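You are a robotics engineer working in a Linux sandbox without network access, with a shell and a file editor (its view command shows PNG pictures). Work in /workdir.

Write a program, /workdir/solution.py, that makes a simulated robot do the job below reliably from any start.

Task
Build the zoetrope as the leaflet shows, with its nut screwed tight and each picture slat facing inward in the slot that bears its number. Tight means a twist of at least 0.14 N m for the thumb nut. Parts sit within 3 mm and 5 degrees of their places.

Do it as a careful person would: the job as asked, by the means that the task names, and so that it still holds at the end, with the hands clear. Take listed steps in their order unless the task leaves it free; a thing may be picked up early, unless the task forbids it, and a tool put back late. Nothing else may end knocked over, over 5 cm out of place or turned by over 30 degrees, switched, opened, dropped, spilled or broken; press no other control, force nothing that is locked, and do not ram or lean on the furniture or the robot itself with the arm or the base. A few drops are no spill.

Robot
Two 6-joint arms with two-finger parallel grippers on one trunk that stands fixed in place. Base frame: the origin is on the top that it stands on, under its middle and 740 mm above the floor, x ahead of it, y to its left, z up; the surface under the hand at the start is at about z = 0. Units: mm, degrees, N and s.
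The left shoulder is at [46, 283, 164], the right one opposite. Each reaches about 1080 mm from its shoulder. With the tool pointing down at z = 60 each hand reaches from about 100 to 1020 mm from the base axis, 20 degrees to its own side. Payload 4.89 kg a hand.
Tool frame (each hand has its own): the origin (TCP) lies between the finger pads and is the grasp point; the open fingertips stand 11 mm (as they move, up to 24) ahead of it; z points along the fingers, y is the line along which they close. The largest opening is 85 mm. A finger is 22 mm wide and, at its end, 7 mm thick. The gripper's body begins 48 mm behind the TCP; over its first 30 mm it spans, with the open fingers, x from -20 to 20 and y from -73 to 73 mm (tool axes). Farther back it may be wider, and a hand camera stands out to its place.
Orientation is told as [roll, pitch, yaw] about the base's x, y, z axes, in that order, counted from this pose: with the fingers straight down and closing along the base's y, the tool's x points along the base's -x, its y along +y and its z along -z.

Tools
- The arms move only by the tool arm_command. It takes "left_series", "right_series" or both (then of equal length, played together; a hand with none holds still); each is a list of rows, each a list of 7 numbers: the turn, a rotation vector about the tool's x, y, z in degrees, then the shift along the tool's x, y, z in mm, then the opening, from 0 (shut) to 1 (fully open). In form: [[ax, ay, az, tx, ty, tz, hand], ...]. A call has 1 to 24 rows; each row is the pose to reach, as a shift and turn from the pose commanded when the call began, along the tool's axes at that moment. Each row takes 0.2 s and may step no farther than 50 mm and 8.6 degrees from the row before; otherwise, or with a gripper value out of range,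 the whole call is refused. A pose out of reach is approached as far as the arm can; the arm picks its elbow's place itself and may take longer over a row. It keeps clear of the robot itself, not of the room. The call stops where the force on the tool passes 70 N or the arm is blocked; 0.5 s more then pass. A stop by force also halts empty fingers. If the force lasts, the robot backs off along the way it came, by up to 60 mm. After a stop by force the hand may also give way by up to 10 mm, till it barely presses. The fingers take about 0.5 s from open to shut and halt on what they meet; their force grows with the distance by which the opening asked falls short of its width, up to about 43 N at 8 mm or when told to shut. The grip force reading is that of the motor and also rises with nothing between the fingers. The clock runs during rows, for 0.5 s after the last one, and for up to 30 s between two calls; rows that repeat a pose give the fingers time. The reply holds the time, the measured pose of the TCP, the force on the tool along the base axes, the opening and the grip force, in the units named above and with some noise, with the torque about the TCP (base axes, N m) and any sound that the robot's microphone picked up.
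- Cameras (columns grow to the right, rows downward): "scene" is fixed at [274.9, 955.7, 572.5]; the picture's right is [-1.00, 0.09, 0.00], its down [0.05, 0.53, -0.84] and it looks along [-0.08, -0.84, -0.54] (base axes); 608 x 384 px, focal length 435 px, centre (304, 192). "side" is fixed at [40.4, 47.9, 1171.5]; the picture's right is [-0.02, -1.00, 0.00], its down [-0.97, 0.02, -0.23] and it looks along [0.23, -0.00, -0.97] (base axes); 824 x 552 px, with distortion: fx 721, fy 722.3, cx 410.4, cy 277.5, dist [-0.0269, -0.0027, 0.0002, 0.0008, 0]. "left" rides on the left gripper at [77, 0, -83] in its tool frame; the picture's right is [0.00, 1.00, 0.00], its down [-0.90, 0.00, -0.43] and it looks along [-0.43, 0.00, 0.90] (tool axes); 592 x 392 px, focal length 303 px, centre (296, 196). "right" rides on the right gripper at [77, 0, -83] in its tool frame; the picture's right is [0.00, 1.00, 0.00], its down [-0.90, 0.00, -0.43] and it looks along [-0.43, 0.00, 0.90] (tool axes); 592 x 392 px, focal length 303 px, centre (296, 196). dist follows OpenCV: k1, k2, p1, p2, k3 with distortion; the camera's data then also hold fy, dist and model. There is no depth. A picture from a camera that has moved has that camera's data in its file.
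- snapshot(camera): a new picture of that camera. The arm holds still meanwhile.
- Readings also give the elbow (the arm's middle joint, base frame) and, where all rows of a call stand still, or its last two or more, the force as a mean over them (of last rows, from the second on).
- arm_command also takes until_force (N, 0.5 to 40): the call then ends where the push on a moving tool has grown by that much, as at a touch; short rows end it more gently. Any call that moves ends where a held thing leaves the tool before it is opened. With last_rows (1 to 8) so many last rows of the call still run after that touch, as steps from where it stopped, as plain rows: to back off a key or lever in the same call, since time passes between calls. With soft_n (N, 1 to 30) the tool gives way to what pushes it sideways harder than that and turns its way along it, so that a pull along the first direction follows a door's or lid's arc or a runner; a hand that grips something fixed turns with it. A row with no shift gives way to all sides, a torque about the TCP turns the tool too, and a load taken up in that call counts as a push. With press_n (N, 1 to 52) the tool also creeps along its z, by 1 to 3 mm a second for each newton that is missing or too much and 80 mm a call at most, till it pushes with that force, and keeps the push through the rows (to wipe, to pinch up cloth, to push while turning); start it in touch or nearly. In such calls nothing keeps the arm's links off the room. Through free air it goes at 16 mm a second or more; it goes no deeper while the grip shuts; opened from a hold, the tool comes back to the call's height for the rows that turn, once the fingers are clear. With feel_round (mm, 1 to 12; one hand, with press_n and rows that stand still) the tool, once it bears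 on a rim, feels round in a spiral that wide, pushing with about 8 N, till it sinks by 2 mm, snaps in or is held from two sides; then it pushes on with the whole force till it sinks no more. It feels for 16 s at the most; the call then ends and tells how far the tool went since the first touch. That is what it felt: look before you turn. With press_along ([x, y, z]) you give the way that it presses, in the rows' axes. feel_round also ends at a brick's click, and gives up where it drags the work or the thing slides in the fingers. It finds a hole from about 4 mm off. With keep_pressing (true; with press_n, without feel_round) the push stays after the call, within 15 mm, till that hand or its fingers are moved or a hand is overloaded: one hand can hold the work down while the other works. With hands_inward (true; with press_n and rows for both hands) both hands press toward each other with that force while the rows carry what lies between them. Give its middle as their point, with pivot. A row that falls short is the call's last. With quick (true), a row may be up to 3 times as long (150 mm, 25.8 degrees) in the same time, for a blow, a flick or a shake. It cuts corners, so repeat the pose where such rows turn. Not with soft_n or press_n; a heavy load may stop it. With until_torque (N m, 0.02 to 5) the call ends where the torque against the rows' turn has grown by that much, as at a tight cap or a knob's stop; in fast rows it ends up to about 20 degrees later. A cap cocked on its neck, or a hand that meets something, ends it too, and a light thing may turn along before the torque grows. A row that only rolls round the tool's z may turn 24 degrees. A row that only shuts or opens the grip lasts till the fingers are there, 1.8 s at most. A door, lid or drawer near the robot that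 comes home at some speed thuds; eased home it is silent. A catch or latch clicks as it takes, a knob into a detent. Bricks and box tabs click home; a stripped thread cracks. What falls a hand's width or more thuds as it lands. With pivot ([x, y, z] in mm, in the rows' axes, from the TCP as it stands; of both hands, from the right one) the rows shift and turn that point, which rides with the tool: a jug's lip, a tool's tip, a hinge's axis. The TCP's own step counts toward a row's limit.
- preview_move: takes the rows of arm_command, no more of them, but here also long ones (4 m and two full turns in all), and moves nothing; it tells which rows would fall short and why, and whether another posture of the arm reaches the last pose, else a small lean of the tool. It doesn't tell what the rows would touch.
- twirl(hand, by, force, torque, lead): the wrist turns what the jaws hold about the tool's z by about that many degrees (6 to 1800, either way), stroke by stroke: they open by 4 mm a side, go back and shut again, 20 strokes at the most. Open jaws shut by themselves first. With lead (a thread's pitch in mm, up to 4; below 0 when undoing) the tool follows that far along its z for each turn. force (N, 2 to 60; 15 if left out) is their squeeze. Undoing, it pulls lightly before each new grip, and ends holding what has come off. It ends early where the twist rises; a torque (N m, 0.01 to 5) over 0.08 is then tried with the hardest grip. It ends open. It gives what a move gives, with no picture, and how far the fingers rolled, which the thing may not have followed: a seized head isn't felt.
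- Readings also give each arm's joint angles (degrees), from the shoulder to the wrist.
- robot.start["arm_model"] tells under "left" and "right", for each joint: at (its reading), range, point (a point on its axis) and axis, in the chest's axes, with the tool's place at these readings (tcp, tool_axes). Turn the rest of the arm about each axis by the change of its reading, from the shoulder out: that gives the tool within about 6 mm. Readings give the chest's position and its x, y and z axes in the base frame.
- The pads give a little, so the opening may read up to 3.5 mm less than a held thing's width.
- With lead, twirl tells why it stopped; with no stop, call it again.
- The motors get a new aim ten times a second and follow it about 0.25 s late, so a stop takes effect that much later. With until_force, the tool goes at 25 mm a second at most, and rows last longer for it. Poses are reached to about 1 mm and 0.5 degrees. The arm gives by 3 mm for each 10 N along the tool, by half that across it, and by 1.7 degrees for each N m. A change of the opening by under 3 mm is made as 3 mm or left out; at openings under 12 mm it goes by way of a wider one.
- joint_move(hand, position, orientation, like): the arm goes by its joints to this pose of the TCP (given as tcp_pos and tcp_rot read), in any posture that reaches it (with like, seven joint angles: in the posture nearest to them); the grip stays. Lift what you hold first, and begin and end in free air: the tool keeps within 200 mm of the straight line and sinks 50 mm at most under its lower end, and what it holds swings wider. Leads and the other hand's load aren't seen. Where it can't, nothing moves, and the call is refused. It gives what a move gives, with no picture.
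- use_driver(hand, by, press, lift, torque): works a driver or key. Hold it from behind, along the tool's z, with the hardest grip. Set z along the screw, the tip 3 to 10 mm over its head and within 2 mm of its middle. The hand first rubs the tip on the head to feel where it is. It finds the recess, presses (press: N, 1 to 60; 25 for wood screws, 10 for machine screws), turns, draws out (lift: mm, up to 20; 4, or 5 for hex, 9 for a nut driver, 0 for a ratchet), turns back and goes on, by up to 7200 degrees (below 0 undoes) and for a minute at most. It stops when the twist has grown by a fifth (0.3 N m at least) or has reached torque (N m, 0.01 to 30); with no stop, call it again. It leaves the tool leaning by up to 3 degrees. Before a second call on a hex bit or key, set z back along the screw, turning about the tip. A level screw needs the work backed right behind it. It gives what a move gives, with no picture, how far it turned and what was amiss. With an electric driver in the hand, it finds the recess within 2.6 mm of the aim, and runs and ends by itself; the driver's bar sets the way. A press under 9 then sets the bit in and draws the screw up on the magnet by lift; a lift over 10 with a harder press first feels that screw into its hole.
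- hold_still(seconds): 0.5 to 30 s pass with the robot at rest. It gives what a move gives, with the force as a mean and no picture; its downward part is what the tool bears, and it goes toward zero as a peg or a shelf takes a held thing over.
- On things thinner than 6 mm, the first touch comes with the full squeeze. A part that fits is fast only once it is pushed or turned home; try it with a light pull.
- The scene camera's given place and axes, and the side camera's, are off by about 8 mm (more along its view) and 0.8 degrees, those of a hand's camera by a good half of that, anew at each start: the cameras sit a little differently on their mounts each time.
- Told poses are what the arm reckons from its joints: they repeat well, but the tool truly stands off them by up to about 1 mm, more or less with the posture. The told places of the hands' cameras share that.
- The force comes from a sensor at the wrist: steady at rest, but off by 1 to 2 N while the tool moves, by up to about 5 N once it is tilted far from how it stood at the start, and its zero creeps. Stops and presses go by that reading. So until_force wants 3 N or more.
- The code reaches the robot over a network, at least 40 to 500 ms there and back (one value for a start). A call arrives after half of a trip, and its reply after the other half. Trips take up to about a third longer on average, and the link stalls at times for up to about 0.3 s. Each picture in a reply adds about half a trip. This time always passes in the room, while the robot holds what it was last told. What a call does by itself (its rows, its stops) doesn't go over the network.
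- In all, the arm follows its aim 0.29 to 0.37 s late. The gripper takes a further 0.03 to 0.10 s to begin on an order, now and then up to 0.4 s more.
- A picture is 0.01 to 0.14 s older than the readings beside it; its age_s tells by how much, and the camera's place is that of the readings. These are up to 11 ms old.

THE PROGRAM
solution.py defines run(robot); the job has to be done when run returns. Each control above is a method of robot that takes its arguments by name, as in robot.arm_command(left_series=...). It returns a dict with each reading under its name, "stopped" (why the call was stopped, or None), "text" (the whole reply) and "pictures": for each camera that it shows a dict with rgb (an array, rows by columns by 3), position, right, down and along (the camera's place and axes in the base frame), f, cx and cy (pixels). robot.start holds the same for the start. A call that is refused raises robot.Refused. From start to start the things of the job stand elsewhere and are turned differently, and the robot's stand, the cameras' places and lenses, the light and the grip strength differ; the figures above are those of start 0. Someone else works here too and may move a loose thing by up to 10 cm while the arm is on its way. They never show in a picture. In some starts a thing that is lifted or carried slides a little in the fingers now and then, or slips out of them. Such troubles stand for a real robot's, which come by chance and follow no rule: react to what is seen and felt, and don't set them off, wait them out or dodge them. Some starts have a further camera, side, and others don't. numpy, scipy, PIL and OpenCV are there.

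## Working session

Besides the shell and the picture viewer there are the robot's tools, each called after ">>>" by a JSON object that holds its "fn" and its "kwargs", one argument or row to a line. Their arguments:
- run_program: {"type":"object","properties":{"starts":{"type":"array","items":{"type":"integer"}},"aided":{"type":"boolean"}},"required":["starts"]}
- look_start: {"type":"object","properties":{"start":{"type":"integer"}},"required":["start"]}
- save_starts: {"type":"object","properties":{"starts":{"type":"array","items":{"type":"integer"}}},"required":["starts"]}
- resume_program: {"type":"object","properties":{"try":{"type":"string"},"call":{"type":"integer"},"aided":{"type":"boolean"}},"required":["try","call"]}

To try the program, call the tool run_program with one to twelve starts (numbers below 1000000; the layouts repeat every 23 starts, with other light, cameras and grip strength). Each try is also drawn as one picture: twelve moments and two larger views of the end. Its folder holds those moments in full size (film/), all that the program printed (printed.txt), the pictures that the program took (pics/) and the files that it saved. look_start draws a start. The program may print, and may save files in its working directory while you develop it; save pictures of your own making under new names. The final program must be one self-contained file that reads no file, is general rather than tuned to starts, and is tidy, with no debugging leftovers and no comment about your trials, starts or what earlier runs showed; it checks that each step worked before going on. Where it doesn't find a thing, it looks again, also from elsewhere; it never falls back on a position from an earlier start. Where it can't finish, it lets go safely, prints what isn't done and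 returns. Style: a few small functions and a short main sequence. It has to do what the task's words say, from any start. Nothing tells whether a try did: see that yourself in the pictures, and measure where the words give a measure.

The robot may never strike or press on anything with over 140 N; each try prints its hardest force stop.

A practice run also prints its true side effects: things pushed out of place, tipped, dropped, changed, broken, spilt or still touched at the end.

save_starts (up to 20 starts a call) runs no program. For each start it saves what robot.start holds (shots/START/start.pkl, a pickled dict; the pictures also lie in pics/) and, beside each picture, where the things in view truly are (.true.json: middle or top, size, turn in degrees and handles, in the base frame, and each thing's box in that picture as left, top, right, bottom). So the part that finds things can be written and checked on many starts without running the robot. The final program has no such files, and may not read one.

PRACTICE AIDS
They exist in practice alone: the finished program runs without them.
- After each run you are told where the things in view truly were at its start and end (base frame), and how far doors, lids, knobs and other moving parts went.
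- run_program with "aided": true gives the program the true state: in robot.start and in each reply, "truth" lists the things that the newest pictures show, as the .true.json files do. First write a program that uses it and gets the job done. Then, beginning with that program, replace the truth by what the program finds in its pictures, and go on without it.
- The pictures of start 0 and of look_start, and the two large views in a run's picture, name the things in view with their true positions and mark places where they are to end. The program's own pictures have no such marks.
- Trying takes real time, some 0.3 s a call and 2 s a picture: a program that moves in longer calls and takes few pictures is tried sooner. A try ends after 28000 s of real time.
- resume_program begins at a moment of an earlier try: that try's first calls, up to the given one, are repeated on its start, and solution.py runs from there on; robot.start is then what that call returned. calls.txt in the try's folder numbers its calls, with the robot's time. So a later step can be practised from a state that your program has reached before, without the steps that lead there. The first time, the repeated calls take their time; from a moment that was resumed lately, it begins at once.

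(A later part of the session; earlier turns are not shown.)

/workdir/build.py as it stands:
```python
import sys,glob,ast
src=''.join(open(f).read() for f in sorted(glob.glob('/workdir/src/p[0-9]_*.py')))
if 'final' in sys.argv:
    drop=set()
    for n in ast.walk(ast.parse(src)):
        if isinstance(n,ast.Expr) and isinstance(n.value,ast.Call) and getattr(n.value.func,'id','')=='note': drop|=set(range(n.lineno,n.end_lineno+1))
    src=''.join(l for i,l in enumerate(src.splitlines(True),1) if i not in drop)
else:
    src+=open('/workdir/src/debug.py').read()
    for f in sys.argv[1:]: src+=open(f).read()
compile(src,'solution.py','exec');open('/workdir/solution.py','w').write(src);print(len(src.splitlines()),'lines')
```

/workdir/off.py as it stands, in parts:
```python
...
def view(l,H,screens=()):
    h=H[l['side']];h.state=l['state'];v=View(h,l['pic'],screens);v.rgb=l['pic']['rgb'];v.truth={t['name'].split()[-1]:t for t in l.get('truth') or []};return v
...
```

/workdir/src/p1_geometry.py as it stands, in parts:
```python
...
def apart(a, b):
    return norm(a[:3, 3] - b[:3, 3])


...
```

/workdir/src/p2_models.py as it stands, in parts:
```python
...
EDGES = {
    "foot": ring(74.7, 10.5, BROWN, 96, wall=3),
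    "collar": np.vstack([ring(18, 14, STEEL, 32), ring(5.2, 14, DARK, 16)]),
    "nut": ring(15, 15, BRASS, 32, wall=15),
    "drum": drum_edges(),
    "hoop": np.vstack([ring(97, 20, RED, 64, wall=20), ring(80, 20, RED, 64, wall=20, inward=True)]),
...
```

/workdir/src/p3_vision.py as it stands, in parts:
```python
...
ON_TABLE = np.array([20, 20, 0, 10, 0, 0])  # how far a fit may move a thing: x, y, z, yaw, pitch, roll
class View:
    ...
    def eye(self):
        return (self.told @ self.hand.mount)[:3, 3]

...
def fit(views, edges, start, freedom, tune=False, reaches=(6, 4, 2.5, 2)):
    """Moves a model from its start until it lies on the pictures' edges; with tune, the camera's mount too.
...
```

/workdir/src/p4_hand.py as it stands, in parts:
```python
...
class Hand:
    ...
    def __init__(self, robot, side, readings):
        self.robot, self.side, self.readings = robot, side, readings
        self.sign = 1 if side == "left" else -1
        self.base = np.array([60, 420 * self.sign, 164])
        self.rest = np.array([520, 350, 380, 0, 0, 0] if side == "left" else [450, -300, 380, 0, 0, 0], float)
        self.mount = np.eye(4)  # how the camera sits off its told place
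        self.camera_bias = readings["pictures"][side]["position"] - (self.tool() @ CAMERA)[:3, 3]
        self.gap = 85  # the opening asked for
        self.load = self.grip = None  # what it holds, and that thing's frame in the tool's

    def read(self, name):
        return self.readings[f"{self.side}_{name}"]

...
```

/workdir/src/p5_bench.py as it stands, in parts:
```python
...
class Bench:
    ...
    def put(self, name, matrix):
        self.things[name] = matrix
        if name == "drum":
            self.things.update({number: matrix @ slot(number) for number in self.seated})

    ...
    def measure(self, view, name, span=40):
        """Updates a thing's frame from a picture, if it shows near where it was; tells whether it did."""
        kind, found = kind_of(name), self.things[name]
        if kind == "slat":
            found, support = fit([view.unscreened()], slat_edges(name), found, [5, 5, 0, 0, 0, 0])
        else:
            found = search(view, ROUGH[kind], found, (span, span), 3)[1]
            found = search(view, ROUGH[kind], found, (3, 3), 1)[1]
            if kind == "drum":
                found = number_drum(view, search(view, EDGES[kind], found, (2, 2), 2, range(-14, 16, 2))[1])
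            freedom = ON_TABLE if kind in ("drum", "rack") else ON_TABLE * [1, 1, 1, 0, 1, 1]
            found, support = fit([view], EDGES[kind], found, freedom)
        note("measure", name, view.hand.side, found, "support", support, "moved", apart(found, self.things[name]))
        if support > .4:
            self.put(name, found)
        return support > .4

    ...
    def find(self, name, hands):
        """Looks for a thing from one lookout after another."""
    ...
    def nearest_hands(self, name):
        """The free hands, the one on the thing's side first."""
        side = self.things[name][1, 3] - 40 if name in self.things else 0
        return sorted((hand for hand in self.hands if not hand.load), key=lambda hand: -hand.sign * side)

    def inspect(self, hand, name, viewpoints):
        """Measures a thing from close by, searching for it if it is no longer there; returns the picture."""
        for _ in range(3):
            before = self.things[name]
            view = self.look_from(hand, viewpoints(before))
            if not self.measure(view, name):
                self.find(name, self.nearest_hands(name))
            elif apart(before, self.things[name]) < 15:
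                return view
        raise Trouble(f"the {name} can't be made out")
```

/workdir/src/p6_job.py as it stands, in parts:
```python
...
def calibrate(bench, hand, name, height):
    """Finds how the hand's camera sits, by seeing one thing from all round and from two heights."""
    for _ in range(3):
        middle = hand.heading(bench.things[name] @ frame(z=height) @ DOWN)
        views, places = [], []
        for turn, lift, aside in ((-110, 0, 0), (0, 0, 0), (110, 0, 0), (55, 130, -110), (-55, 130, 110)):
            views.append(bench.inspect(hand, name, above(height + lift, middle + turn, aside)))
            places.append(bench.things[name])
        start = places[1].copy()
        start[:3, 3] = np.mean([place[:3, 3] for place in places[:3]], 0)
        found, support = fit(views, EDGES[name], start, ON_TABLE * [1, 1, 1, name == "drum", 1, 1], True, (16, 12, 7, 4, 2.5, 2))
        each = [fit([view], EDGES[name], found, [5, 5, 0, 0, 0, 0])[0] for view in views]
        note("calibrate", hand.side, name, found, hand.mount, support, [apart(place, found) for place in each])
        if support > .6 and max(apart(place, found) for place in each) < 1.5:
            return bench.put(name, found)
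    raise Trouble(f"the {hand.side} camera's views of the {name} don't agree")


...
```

```bash
cd /workdir; cat src/debug.py; cat off.py; cat t2.py; ls runs | tail -30; nproc
```

```text
# ---- development only
import pickle, traceback, time
LOGF = None; PICS = []; CLOCK = [0]; TRUTH = {}; STATES = {}
def _fmt(a):
    if isinstance(a, np.ndarray) and a.shape == (4, 4):
        return "<" + _fmt(np.r_[a[:3, 3], Rotation.from_matrix(a[:3, :3]).as_euler("ZYX", degrees=True)]) + ">"
    if isinstance(a, (np.ndarray, list, tuple)): return "[" + " ".join(_fmt(x) for x in a) + "]"
    if isinstance(a, (float, np.floating)): return f"{a:.2f}" if abs(a) < 10 else f"{a:.1f}"
    return str(a)
def note(*a):
    LOGF.write(f"{CLOCK[0]:.0f} #{CLOCK[1]} " + " ".join(_fmt(x) for x in a) + "\n"); LOGF.flush()
class Spy:
    def __init__(s, robot):
        s.robot = robot; s.start = robot.start; s.Refused = robot.Refused; s.state = dict(robot.start)
    def __getattr__(s, name):
        def call(**kw):
            o = getattr(s.robot, name)(**kw)
            if name != "preview_move": CLOCK[1] += 1
            if "t" in o: CLOCK[0] = o["t"]
            if name == "snapshot":
                PICS.append(dict(call=CLOCK[1], side=kw["camera"], pic=o["pictures"][kw["camera"]], truth=o.get("truth"), tag="",
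                                 state={k: v for k, v in s.state.items() if k not in ("pictures", "truth", "arm_model")},
                                 things=dict(BENCH[0].things), seated=list(BENCH[0].seated), hands={h.side: (h.mount.copy(), h.load, None if h.grip is None else h.grip.copy(), h.camera_bias) for h in BENCH[0].hands}))
                for h in BENCH[0].hands:
                    if h.load and o.get("truth"):
                        est = h.tool() @ h.grip; k = kind_of(h.load); mid = carry(est, np.array([0, 0, {"slat": 47.5, "drum": 13, "collar": 7, "hoop": 10, "nut": 9, "foot": 50}[k]]))
                        ts = [t for t in o["truth"] if k in t["name"].split()]
                        if ts:
                            t = min(ts, key=lambda t: norm(t["centre"] - mid)); d = h.tool()[:3, :3].T @ (t["centre"] - mid)
                            note("truth-in-hand" + ("!!" if norm(d) > 2.5 or abs(t["tilt"] - tilt_of(est)) > 1.6 else ""), h.load, d, "tilt", t["tilt"], tilt_of(est))
            elif name != "preview_move":
                s.state.update(o)
                extra = [l for l in o["text"].split("\n") if l and not l.startswith(("left", "right", "chest", "t:")) and not (l.startswith("stopped") and "touch" in l)]
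                if extra and not ("until_force" in kw and len(extra) == 1 and o["stopped"]): note("reply", name, extra)
            elif "every row" not in o["text"]: note("preview", o["text"][:200].replace("\n", " "))
            return o
        return call
BENCH = []
_init = Bench.__init__
def _spy_init(self, robot):
    _init(self, robot); BENCH[:] = [self]
Bench.__init__ = _spy_init
_run = run
def run(robot):
    global LOGF
    LOGF = open("log.txt", "w"); CLOCK[:] = [0, 0]; t = time.process_time()
    try: _run(Spy(robot))
    except Exception: print(traceback.format_exc()[-900:])
    finally:
        note("END cpu", time.process_time() - t)
        for p in PICS: p["pic"] = dict(p["pic"], rgb=cv2.imencode(".png", p["pic"]["rgb"])[1])
        pickle.dump(PICS, open("pics.pkl", "wb"))
import pickle,glob,sys,time
def load_src(*parts):
    g={}
    exec(compile(''.join(open(f).read() for p in parts for f in sorted(glob.glob(f'/workdir/src/{p}_*.py'))),'src','exec'),g);return g
globals().update({k:v for k,v in load_src('p1','p2','p3').items() if not k.startswith('__')})
np.set_printoptions(precision=2,suppress=True,linewidth=200)
class FH:
    def __init__(s,side,st):
        s.side=side;s.mount=np.eye(4);s.state=st;r,p,y=st[side+'_tcp_rot']
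        s.camera_bias=st['pictures'][side]['position']-(tool_frame([*st[side+'_tcp_pos'],y,p,r])@CAMERA)[:3,3]
    def read(s,k): return s.state[s.side+'_'+k]
def load(s):
    L,st,TR=pickle.load(open(glob.glob(f'/workdir/runs/01[01]_start{s}/log.pkl')[0],'rb'))
    return L,{h:FH(h,st) for h in('left','right')},TR
def view(l,H,screens=()):
    h=H[l['side']];h.state=l['state'];v=View(h,l['pic'],screens);v.rgb=l['pic']['rgb'];v.truth={t['name'].split()[-1]:t for t in l.get('truth') or []};return v
def draw(v,items,scale=2,mask=False,crop=None):
    im=cv2.resize((255*(v.rgb[...,::-1]/255)**.7).astype(np.uint8),None,fx=scale,fy=scale,interpolation=cv2.INTER_CUBIC)
    if mask:
        cs,_=cv2.findContours(cv2.resize(v.hidden.astype(np.uint8),None,fx=scale,fy=scale),cv2.RETR_LIST,cv2.CHAIN_APPROX_NONE);cv2.drawContours(im,cs,-1,(0,255,0),1)
    for e,T in items:
        for a in v.project(carry(T,outline(e,carry(inv(T),v.eye())))): 
            if abs(a).max()<2000: cv2.circle(im,tuple(int(x) for x in np.round(((a+.5)*scale-.5)*16)),16,(255,255,0),-1,cv2.LINE_AA,4)
    if crop is not None:
        c=(v.project(np.array(crop[0],float))*scale).astype(int);r=crop[1]
        im=cv2.copyMakeBorder(im,r+600,r+600,r+600,r+600,0)[max(0,c[1]+600):,max(0,c[0]+600):][:2*r,:2*r]
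    return im
def sheet(ims,cols,out='v/a.png'):
    h=max(i.shape[0] for i in ims);w=max(i.shape[1] for i in ims)
    ims=[cv2.copyMakeBorder(i,0,h-i.shape[0],0,w-i.shape[1],0) for i in ims]
    while len(ims)%cols: ims.append(np.zeros_like(ims[0]))
    cv2.imwrite(out,np.vstack([np.hstack(ims[i:i+cols]) for i in range(0,len(ims),cols)]))
def par(T): return np.r_[T[:3,3],Rotation.from_matrix(T[:3,:3]).as_euler('ZYX',degrees=True)]
from off import *
FE=np.vstack([line((-11,s*42.5,11),(11,s*42.5,11),(0,-s,0),DARK*.6,6) for s in(-1,1)])
def calib(s,L,H):
    for side in H:
        vs=[view(l,H) for l in L if l['side']==side and l['tag']=='foot']
        tr=vs[0].truth['foot']['centre'];E=EDGES['foot']
        T=frame(*tr[:2])
        # each view on its own first, then together
        Ts=[search(v,E[::2],T,(18,18),2)[1] for v in vs]
        T=frame(*np.mean([t[:3,3] for t in Ts],0))
        T,sup=fit(vs,E,T,np.array([20,20,0,0,0,0]),True,(18,12,7,4,2.5,2))
        yield side,vs,T,sup,tr
if __name__=='__main__':
  ims=[];M={}
  for s in range(12):
    L,H,TR=load(s)
    for side,vs,T,sup,tr in calib(s,L,H):
        each=[fit([v],EDGES['foot'],T,np.array([20,20,20,0,0,0]))[0][:3,3]-T[:3,3] for v in vs]
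        M[s,side]=H[side].mount
        print(s,side[0],f'{sup:.2f}',T[:2,3]-tr[:2],par(H[side].mount),'each',np.abs(each).max(0),end=' ')
        if side=='left':
            v=[view(l,H) for l in L if l['tag']=='drum'][0];t=v.truth['drum'];D,sup=fit([v],EDGES['drum'],frame(*t['centre'][:2],0,t['yaw']+90),np.array([9,9,9,9,9,9]));print('drum',f'{sup:.2f}',par(D)-[*t['centre'][:2],0,t['yaw']+90,0,0],end='')
        print()
        if s in(0,2,5):
            v=vs[1];ims.append(draw(v,[(EDGES['foot'],T),(FE,v.tool)],mask=True)[::2,::2] if 0 else cv2.resize(draw(v,[(EDGES['foot'],T),(FE,v.tool)],mask=True),None,fx=.75,fy=.75,interpolation=cv2.INTER_AREA))
  sheet(ims,2);pickle.dump(M,open('v/M.pkl','wb'))
002_start0
003_start0
004_start0
005_start0
006_start0
007_start0
008_start0
009_start0
010_start1
010_start2
010_start3
010_start4
011_start0
011_start10
011_start11
011_start5
011_start6
011_start7
011_start8
011_start9
012_start0
012_start2
013_start0
2
```

View /workdir/start0/pics/000_scene.png

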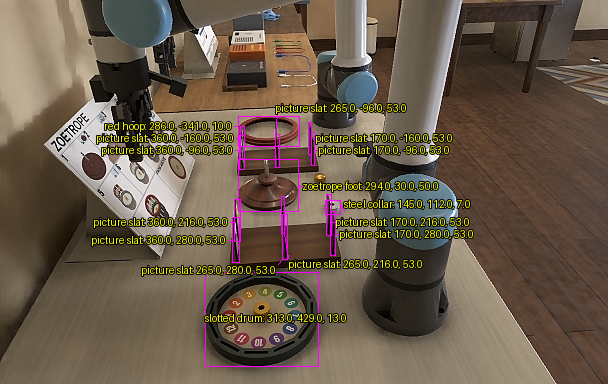

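```bash
cd /workdir; cat runs/013_start0/log.txt; ls runs/013_start0 shots v
```

```text
0 #0 STEP finding the parts
5 #3 chose get a view right [420.0 -170.0 380.0 -0.00 25.0 0.00] cost 0 room 189.6
7 #5 spot right rack right <[268.0 -121.9 0.00 0.00 0.00 0.00]> 0.85
7 #5 spot hoop right <[290.0 -334.9 0.00 0.00 0.00 0.00]> 0.76
10 #6 chose get a view left [420.0 300.0 380.0 -0.00 25.0 0.00] cost 0 room 189.6
12 #8 spot left rack left <[274.0 252.3 0.00 0.00 0.00 0.00]> 0.84
12 #8 spot drum left <[320.0 435.3 0.00 0.00 0.00 0.00]> 0.97
12 #8 spot foot left <[300.0 35.3 0.00 0.00 0.00 0.00]> 0.93
12 #8 spot collar left <[148.0 117.3 0.00 0.00 0.00 0.00]> 0.91
12 #8 spot nut left <[160.0 -15.7 0.00 0.00 0.00 0.00]> 0.99
12 #8 chose get a view left [300.0 35.3 150.0 -151.8 0.00 0.00] cost 0 room 53.9
23 #11 measure foot left <[293.2 25.9 0.00 0.00 0.00 0.00]> support 0.28 moved 11.6
30 #13 chose get a view right [420.0 -170.0 380.0 -0.00 25.0 0.00] cost 0 room 101.0
32 #15 spot foot right <[295.0 39.5 0.00 0.00 0.00 0.00]> 0.96
35 #16 chose get a view left [295.0 39.5 150.0 -151.8 0.00 0.00] cost 0 room 53.9
42 #19 measure foot left <[293.3 25.7 0.00 0.00 0.00 0.00]> support 0.28 moved 14.0
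50 #21 chose get a view right [420.0 -170.0 380.0 -0.00 25.0 0.00] cost 0 room 101.0
52 #23 spot foot right <[295.0 40.7 0.00 0.00 0.00 0.00]> 0.99
54 #24 chose get a view left [295.0 40.7 150.0 -151.8 0.00 0.00] cost 0 room 53.9
61 #27 measure foot left <[293.3 26.3 0.00 0.00 0.00 0.00]> support 0.26 moved 14.5
61 #27 chose get a view left [420.0 300.0 380.0 -0.00 25.0 0.00] cost 0 room 50.6
70 #30 spot foot left <[300.0 30.8 0.00 0.00 0.00 0.00]> 0.92
72 #31 END cpu 4.20
runs/013_start0:
calls.txt
film
film.png
log.txt
pics
pics.pkl
printed.txt
solution.py

shots:
0
1
10
11
2
3
4
5
6
7
8
9

v:
M.pkl
P0.pkl
a.png
b.png
leaf.png
scene.png
side.png
```

```bash
cd /workdir; python3 - <<'E'
import re
def sub(f,a,b,n=1):
    s=open(f).read(); assert a in s,(f,a); open(f,'w').write(s.replace(a,b,n))
sub('src/p5_bench.py','''            freedom = ON_TABLE if kind in ("drum", "rack") else ON_TABLE * [1, 1, 1, 0, 1, 1]
            found, support = fit([view], EDGES[kind], found, freedom)
''','''            freedom = [20, 20, 0 if view.hand.calibrated else 10, 10 * (kind == "drum"), 0, 0]
            found, support = fit([view], EDGES[kind], found, freedom)
            found[2, 3] = self.things[name][2, 3]
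''')
sub('src/p5_bench.py','''                self.find(name, self.nearest_hands(name))
            elif apart(before, self.things[name]) < 15:''','''                self.find(name, sorted(self.nearest_hands(name), key=lambda other: other is not hand))
            elif apart(before, self.things[name]) < 25:''')
sub('src/p4_hand.py','''        self.mount = np.eye(4)  # how the camera sits off its told place
''','''        self.mount, self.calibrated = np.eye(4), False  # how the camera sits off its told place
''')
sub('src/p6_job.py','''            return bench.put(name, found)
''','''            hand.calibrated = True
            return bench.put(name, found)
''')
E
cat > ed.py <<'E'
def sub(f,a,b,n=1):
    f='/workdir/src/'+[x for x in __import__('os').listdir('/workdir/src') if x.startswith(f)][0]
    s=open(f).read(); assert a in s,(f,a); open(f,'w').write(s.replace(a,b,n))
E
python3 build.py
```

```text
1000 lines
```

>>> {"fn": "run_program", "kwargs": {
  "starts": [0,2,3],
  "aided": true
}}

```text
start 0: the program ran to its end; ended at 85 s after 55 calls; force stops 0; side effects: none; picture: runs/014_start0/film.png
truly, at the start (base frame, mm): zoetrope foot middle [294.0, 30.0, 50.0], turned -105.0 degrees; steel collar middle [145.0, 112.0, 7.0], turned -75.0 degrees; slotted drum middle [313.0, 429.0, 13.0], turned -96.0 degrees; picture slat middle [265.0, -96.0, 53.0], turned -90.0 degrees; picture slat middle [170.0, 216.0, 53.0], turned -90.0 degrees; picture slat middle [360.0, 216.0, 53.0], turned -90.0 degrees; picture slat middle [170.0, -96.0, 53.0], turned -90.0 degrees; picture slat middle [265.0, 216.0, 53.0], turned -90.0 degrees; picture slat middle [360.0, -96.0, 53.0], turned -90.0 degrees; picture slat middle [170.0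, 280.0, 53.0], turned -90.0 degrees; picture slat middle [265.0, -160.0, 53.0], turned -90.0 degrees; picture slat middle [360.0, -160.0, 53.0], turned -90.0 degrees; picture slat middle [265.0, 280.0, 53.0], turned -90.0 degrees; picture slat middle [170.0, -160.0, 53.0], turned -90.0 degrees; picture slat middle [360.0, 280.0, 53.0], turned -90.0 degrees; red hoop middle [286.0, -341.0, 10.0], turned -62.0 degrees
truly, at the end (base frame, mm): zoetrope foot middle [294.0, 30.0, 50.0], turned -105.0 degrees; steel collar middle [145.0, 112.0, 7.0], turned -75.0 degrees; slotted drum middle [313.0, 429.0, 13.0], turned -96.0 degrees; picture slat middle [265.0, -96.0, 53.0], turned -90.0 degrees; picture slat middle [170.0, 216.0, 53.0], turned -90.0 degrees; picture slat middle [360.0, 216.0, 53.0], turned -90.0 degrees; picture slat middle [170.0, -96.0, 53.0], turned -90.0 degrees; picture slat middle [265.0, 216.0, 53.0], turned -90.0 degrees; picture slat middle [360.0, -96.0, 53.0], turned -90.0 degrees; picture slat middle [170.0, 280.0, 53.0], turned -90.0 degrees; picture slat middle [265.0, -160.0, 53.0], turned -90.0 degrees; picture slat middle [360.0, -160.0, 53.0], turned -90.0 degrees; picture slat middle [265.0, 280.0, 53.0], turned -90.0 degrees; picture slat middle [170.0, -160.0, 53.0], turned -90.0 degrees; picture slat middle [360.0, 280.0, 53.0], turned -90.0 degrees; red hoop middle [286.0, -341.0, 10.0], turned -62.0 degrees
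Stopped because the slats in the right rack can't be read. Not done: finding the parts, the collar, the drum, cameras, the nut, slat 10, slat 11, slat 12, slat 1, slat 2, slat 3, slat 4, slat 5, slat 6, slat 7, slat 8, slat 9, the hoop.

start 2: the program ran to its end; ended at 599 s after 369 calls; force stops 0; side effects: none; picture: runs/014_start2/film.png
truly, at the start (base frame, mm): zoetrope foot middle [358.0, 108.0, 50.0], turned -90.0 degrees; steel collar middle [205.0, 120.0, 7.0], turned -103.0 degrees; slotted drum middle [275.0, 488.0, 13.0], turned -104.0 degrees; picture slat middle [315.0, -46.0, 53.0], turned -90.0 degrees; picture slat middle [220.0, 266.0, 53.0], turned -90.0 degrees; picture slat middle [410.0, 266.0, 53.0], turned -90.0 degrees; picture slat middle [220.0, -46.0, 53.0], turned -90.0 degrees; picture slat middle [315.0, 266.0, 53.0], turned -90.0 degrees; picture slat middle [410.0, -46.0, 53.0], turned -90.0 degrees; picture slat middle [220.0, 330.0, 53.0], turned -90.0 degrees; picture slat middle [315.0, -110.0, 53.0], turned -90.0 degrees; picture slat middle [410.0, -110.0, 53.0], turned -90.0 degrees; picture slat middle [315.0, 330.0, 53.0], turned -90.0 degrees; picture slat middle [220.0, -110.0, 53.0], turned -90.0 degrees; picture slat middle [410.0, 330.0, 53.0], turned -90.0 degrees; red hoop middle [231.0, -279.0, 10.0], turned -88.0 degrees
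truly, at the end (base frame, mm): zoetrope foot middle [358.0, 108.0, 50.0], turned -90.0 degrees; steel collar middle [358.0, 109.0, 57.0], turned -98.0 degrees; slotted drum middle [358.0, 109.0, 77.0], turned -103.0 degrees; picture slat middle [445.0, 88.0, 117.0], turned -103.0 degrees; picture slat middle [421.0, 50.0, 118.0], turned -133.0 degrees; picture slat middle [384.0, 23.0, 117.0], turned -163.0 degrees; picture slat middle [338.0, 22.0, 117.0], turned 167.0 degrees; picture slat middle [297.0, 44.0, 117.0], turned 137.0 degrees; picture slat middle [279.0, 85.0, 117.0], turned 107.0 degrees; picture slat middle [275.0, 128.0, 118.0], turned 77.0 degrees; picture slat middle [298.0, 165.0, 117.0], turned 47.0 degrees; picture slat middle [335.0, 188.0, 117.0], turned 17.0 degrees; picture slat middle [378.0, 192.0, 118.0], turned -13.0 degrees; picture slat middle [415.0, 169.0, 117.0], turned -43.0 degrees; picture slat middle [441.0, 133.0, 118.0], turned -73.0 degrees; red hoop middle [231.0, -279.0, 10.0], turned -88.0 degrees
Stopped because the hoop can't be made out. Not done: the hoop.

start 3: the program ran to its end; ended at 111 s after 64 calls; force stops 0; side effects: none; picture: runs/014_start3/film.png
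truly, at the start (base frame, mm): zoetrope foot middle [322.0, 113.0, 50.0], turned -85.0 degrees; steel collar middle [191.0, 178.0, 7.0], turned -70.0 degrees; slotted drum middle [275.0, 469.0, 13.0], turned -88.0 degrees; picture slat middle [315.0, -46.0, 53.0], turned -90.0 degrees; picture slat middle [220.0, 266.0, 53.0], turned -90.0 degrees; picture slat middle [410.0, 266.0, 53.0], turned -90.0 degrees; picture slat middle [220.0, -46.0, 53.0], turned -90.0 degrees; picture slat middle [315.0, 266.0, 53.0], turned -90.0 degrees; picture slat middle [410.0, -46.0, 53.0], turned -90.0 degrees; picture slat middle [220.0, 330.0, 53.0], turned -90.0 degrees; picture slat middle [315.0, -110.0, 53.0], turned -90.0 degrees; picture slat middle [410.0, -110.0, 53.0], turned -90.0 degrees; picture slat middle [315.0, 330.0, 53.0], turned -90.0 degrees; picture slat middle [220.0, -110.0, 53.0], turned -90.0 degrees; picture slat middle [410.0, 330.0, 53.0], turned -90.0 degrees; red hoop middle [203.0, -257.0, 10.0], turned -89.0 degrees
truly, at the end (base frame, mm): zoetrope foot middle [322.0, 113.0, 50.0], turned -85.0 degrees; steel collar middle [136.0, 261.0, 7.0], turned -76.0 degrees; slotted drum middle [275.0, 469.0, 13.0], turned -88.0 degrees; picture slat middle [315.0, -46.0, 53.0], turned -90.0 degrees; picture slat middle [220.0, 266.0, 53.0], turned -90.0 degrees; picture slat middle [410.0, 266.0, 53.0], turned -90.0 degrees; picture slat middle [220.0, -46.0, 53.0], turned -90.0 degrees; picture slat middle [315.0, 266.0, 53.0], turned -90.0 degrees; picture slat middle [410.0, -46.0, 53.0], turned -90.0 degrees; picture slat middle [220.0, 330.0, 53.0], turned -90.0 degrees; picture slat middle [315.0, -110.0, 53.0], turned -90.0 degrees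; picture slat middle [410.0, -110.0, 53.0], turned -90.0 degrees; picture slat middle [315.0, 330.0, 53.0], turned -90.0 degrees; picture slat middle [220.0, -110.0, 53.0], turned -90.0 degrees; picture slat middle [410.0, 330.0, 53.0], turned -90.0 degrees; red hoop middle [203.0, -257.0, 10.0], turned -89.0 degrees
Stopped because the fingers missed the collar. Not done: the collar, the drum, cameras, the nut, slat 10, slat 11, slat 12, slat 1, slat 2, slat 3, slat 4, slat 5, slat 6, slat 7, slat 8, slat 9, the hoop.
```

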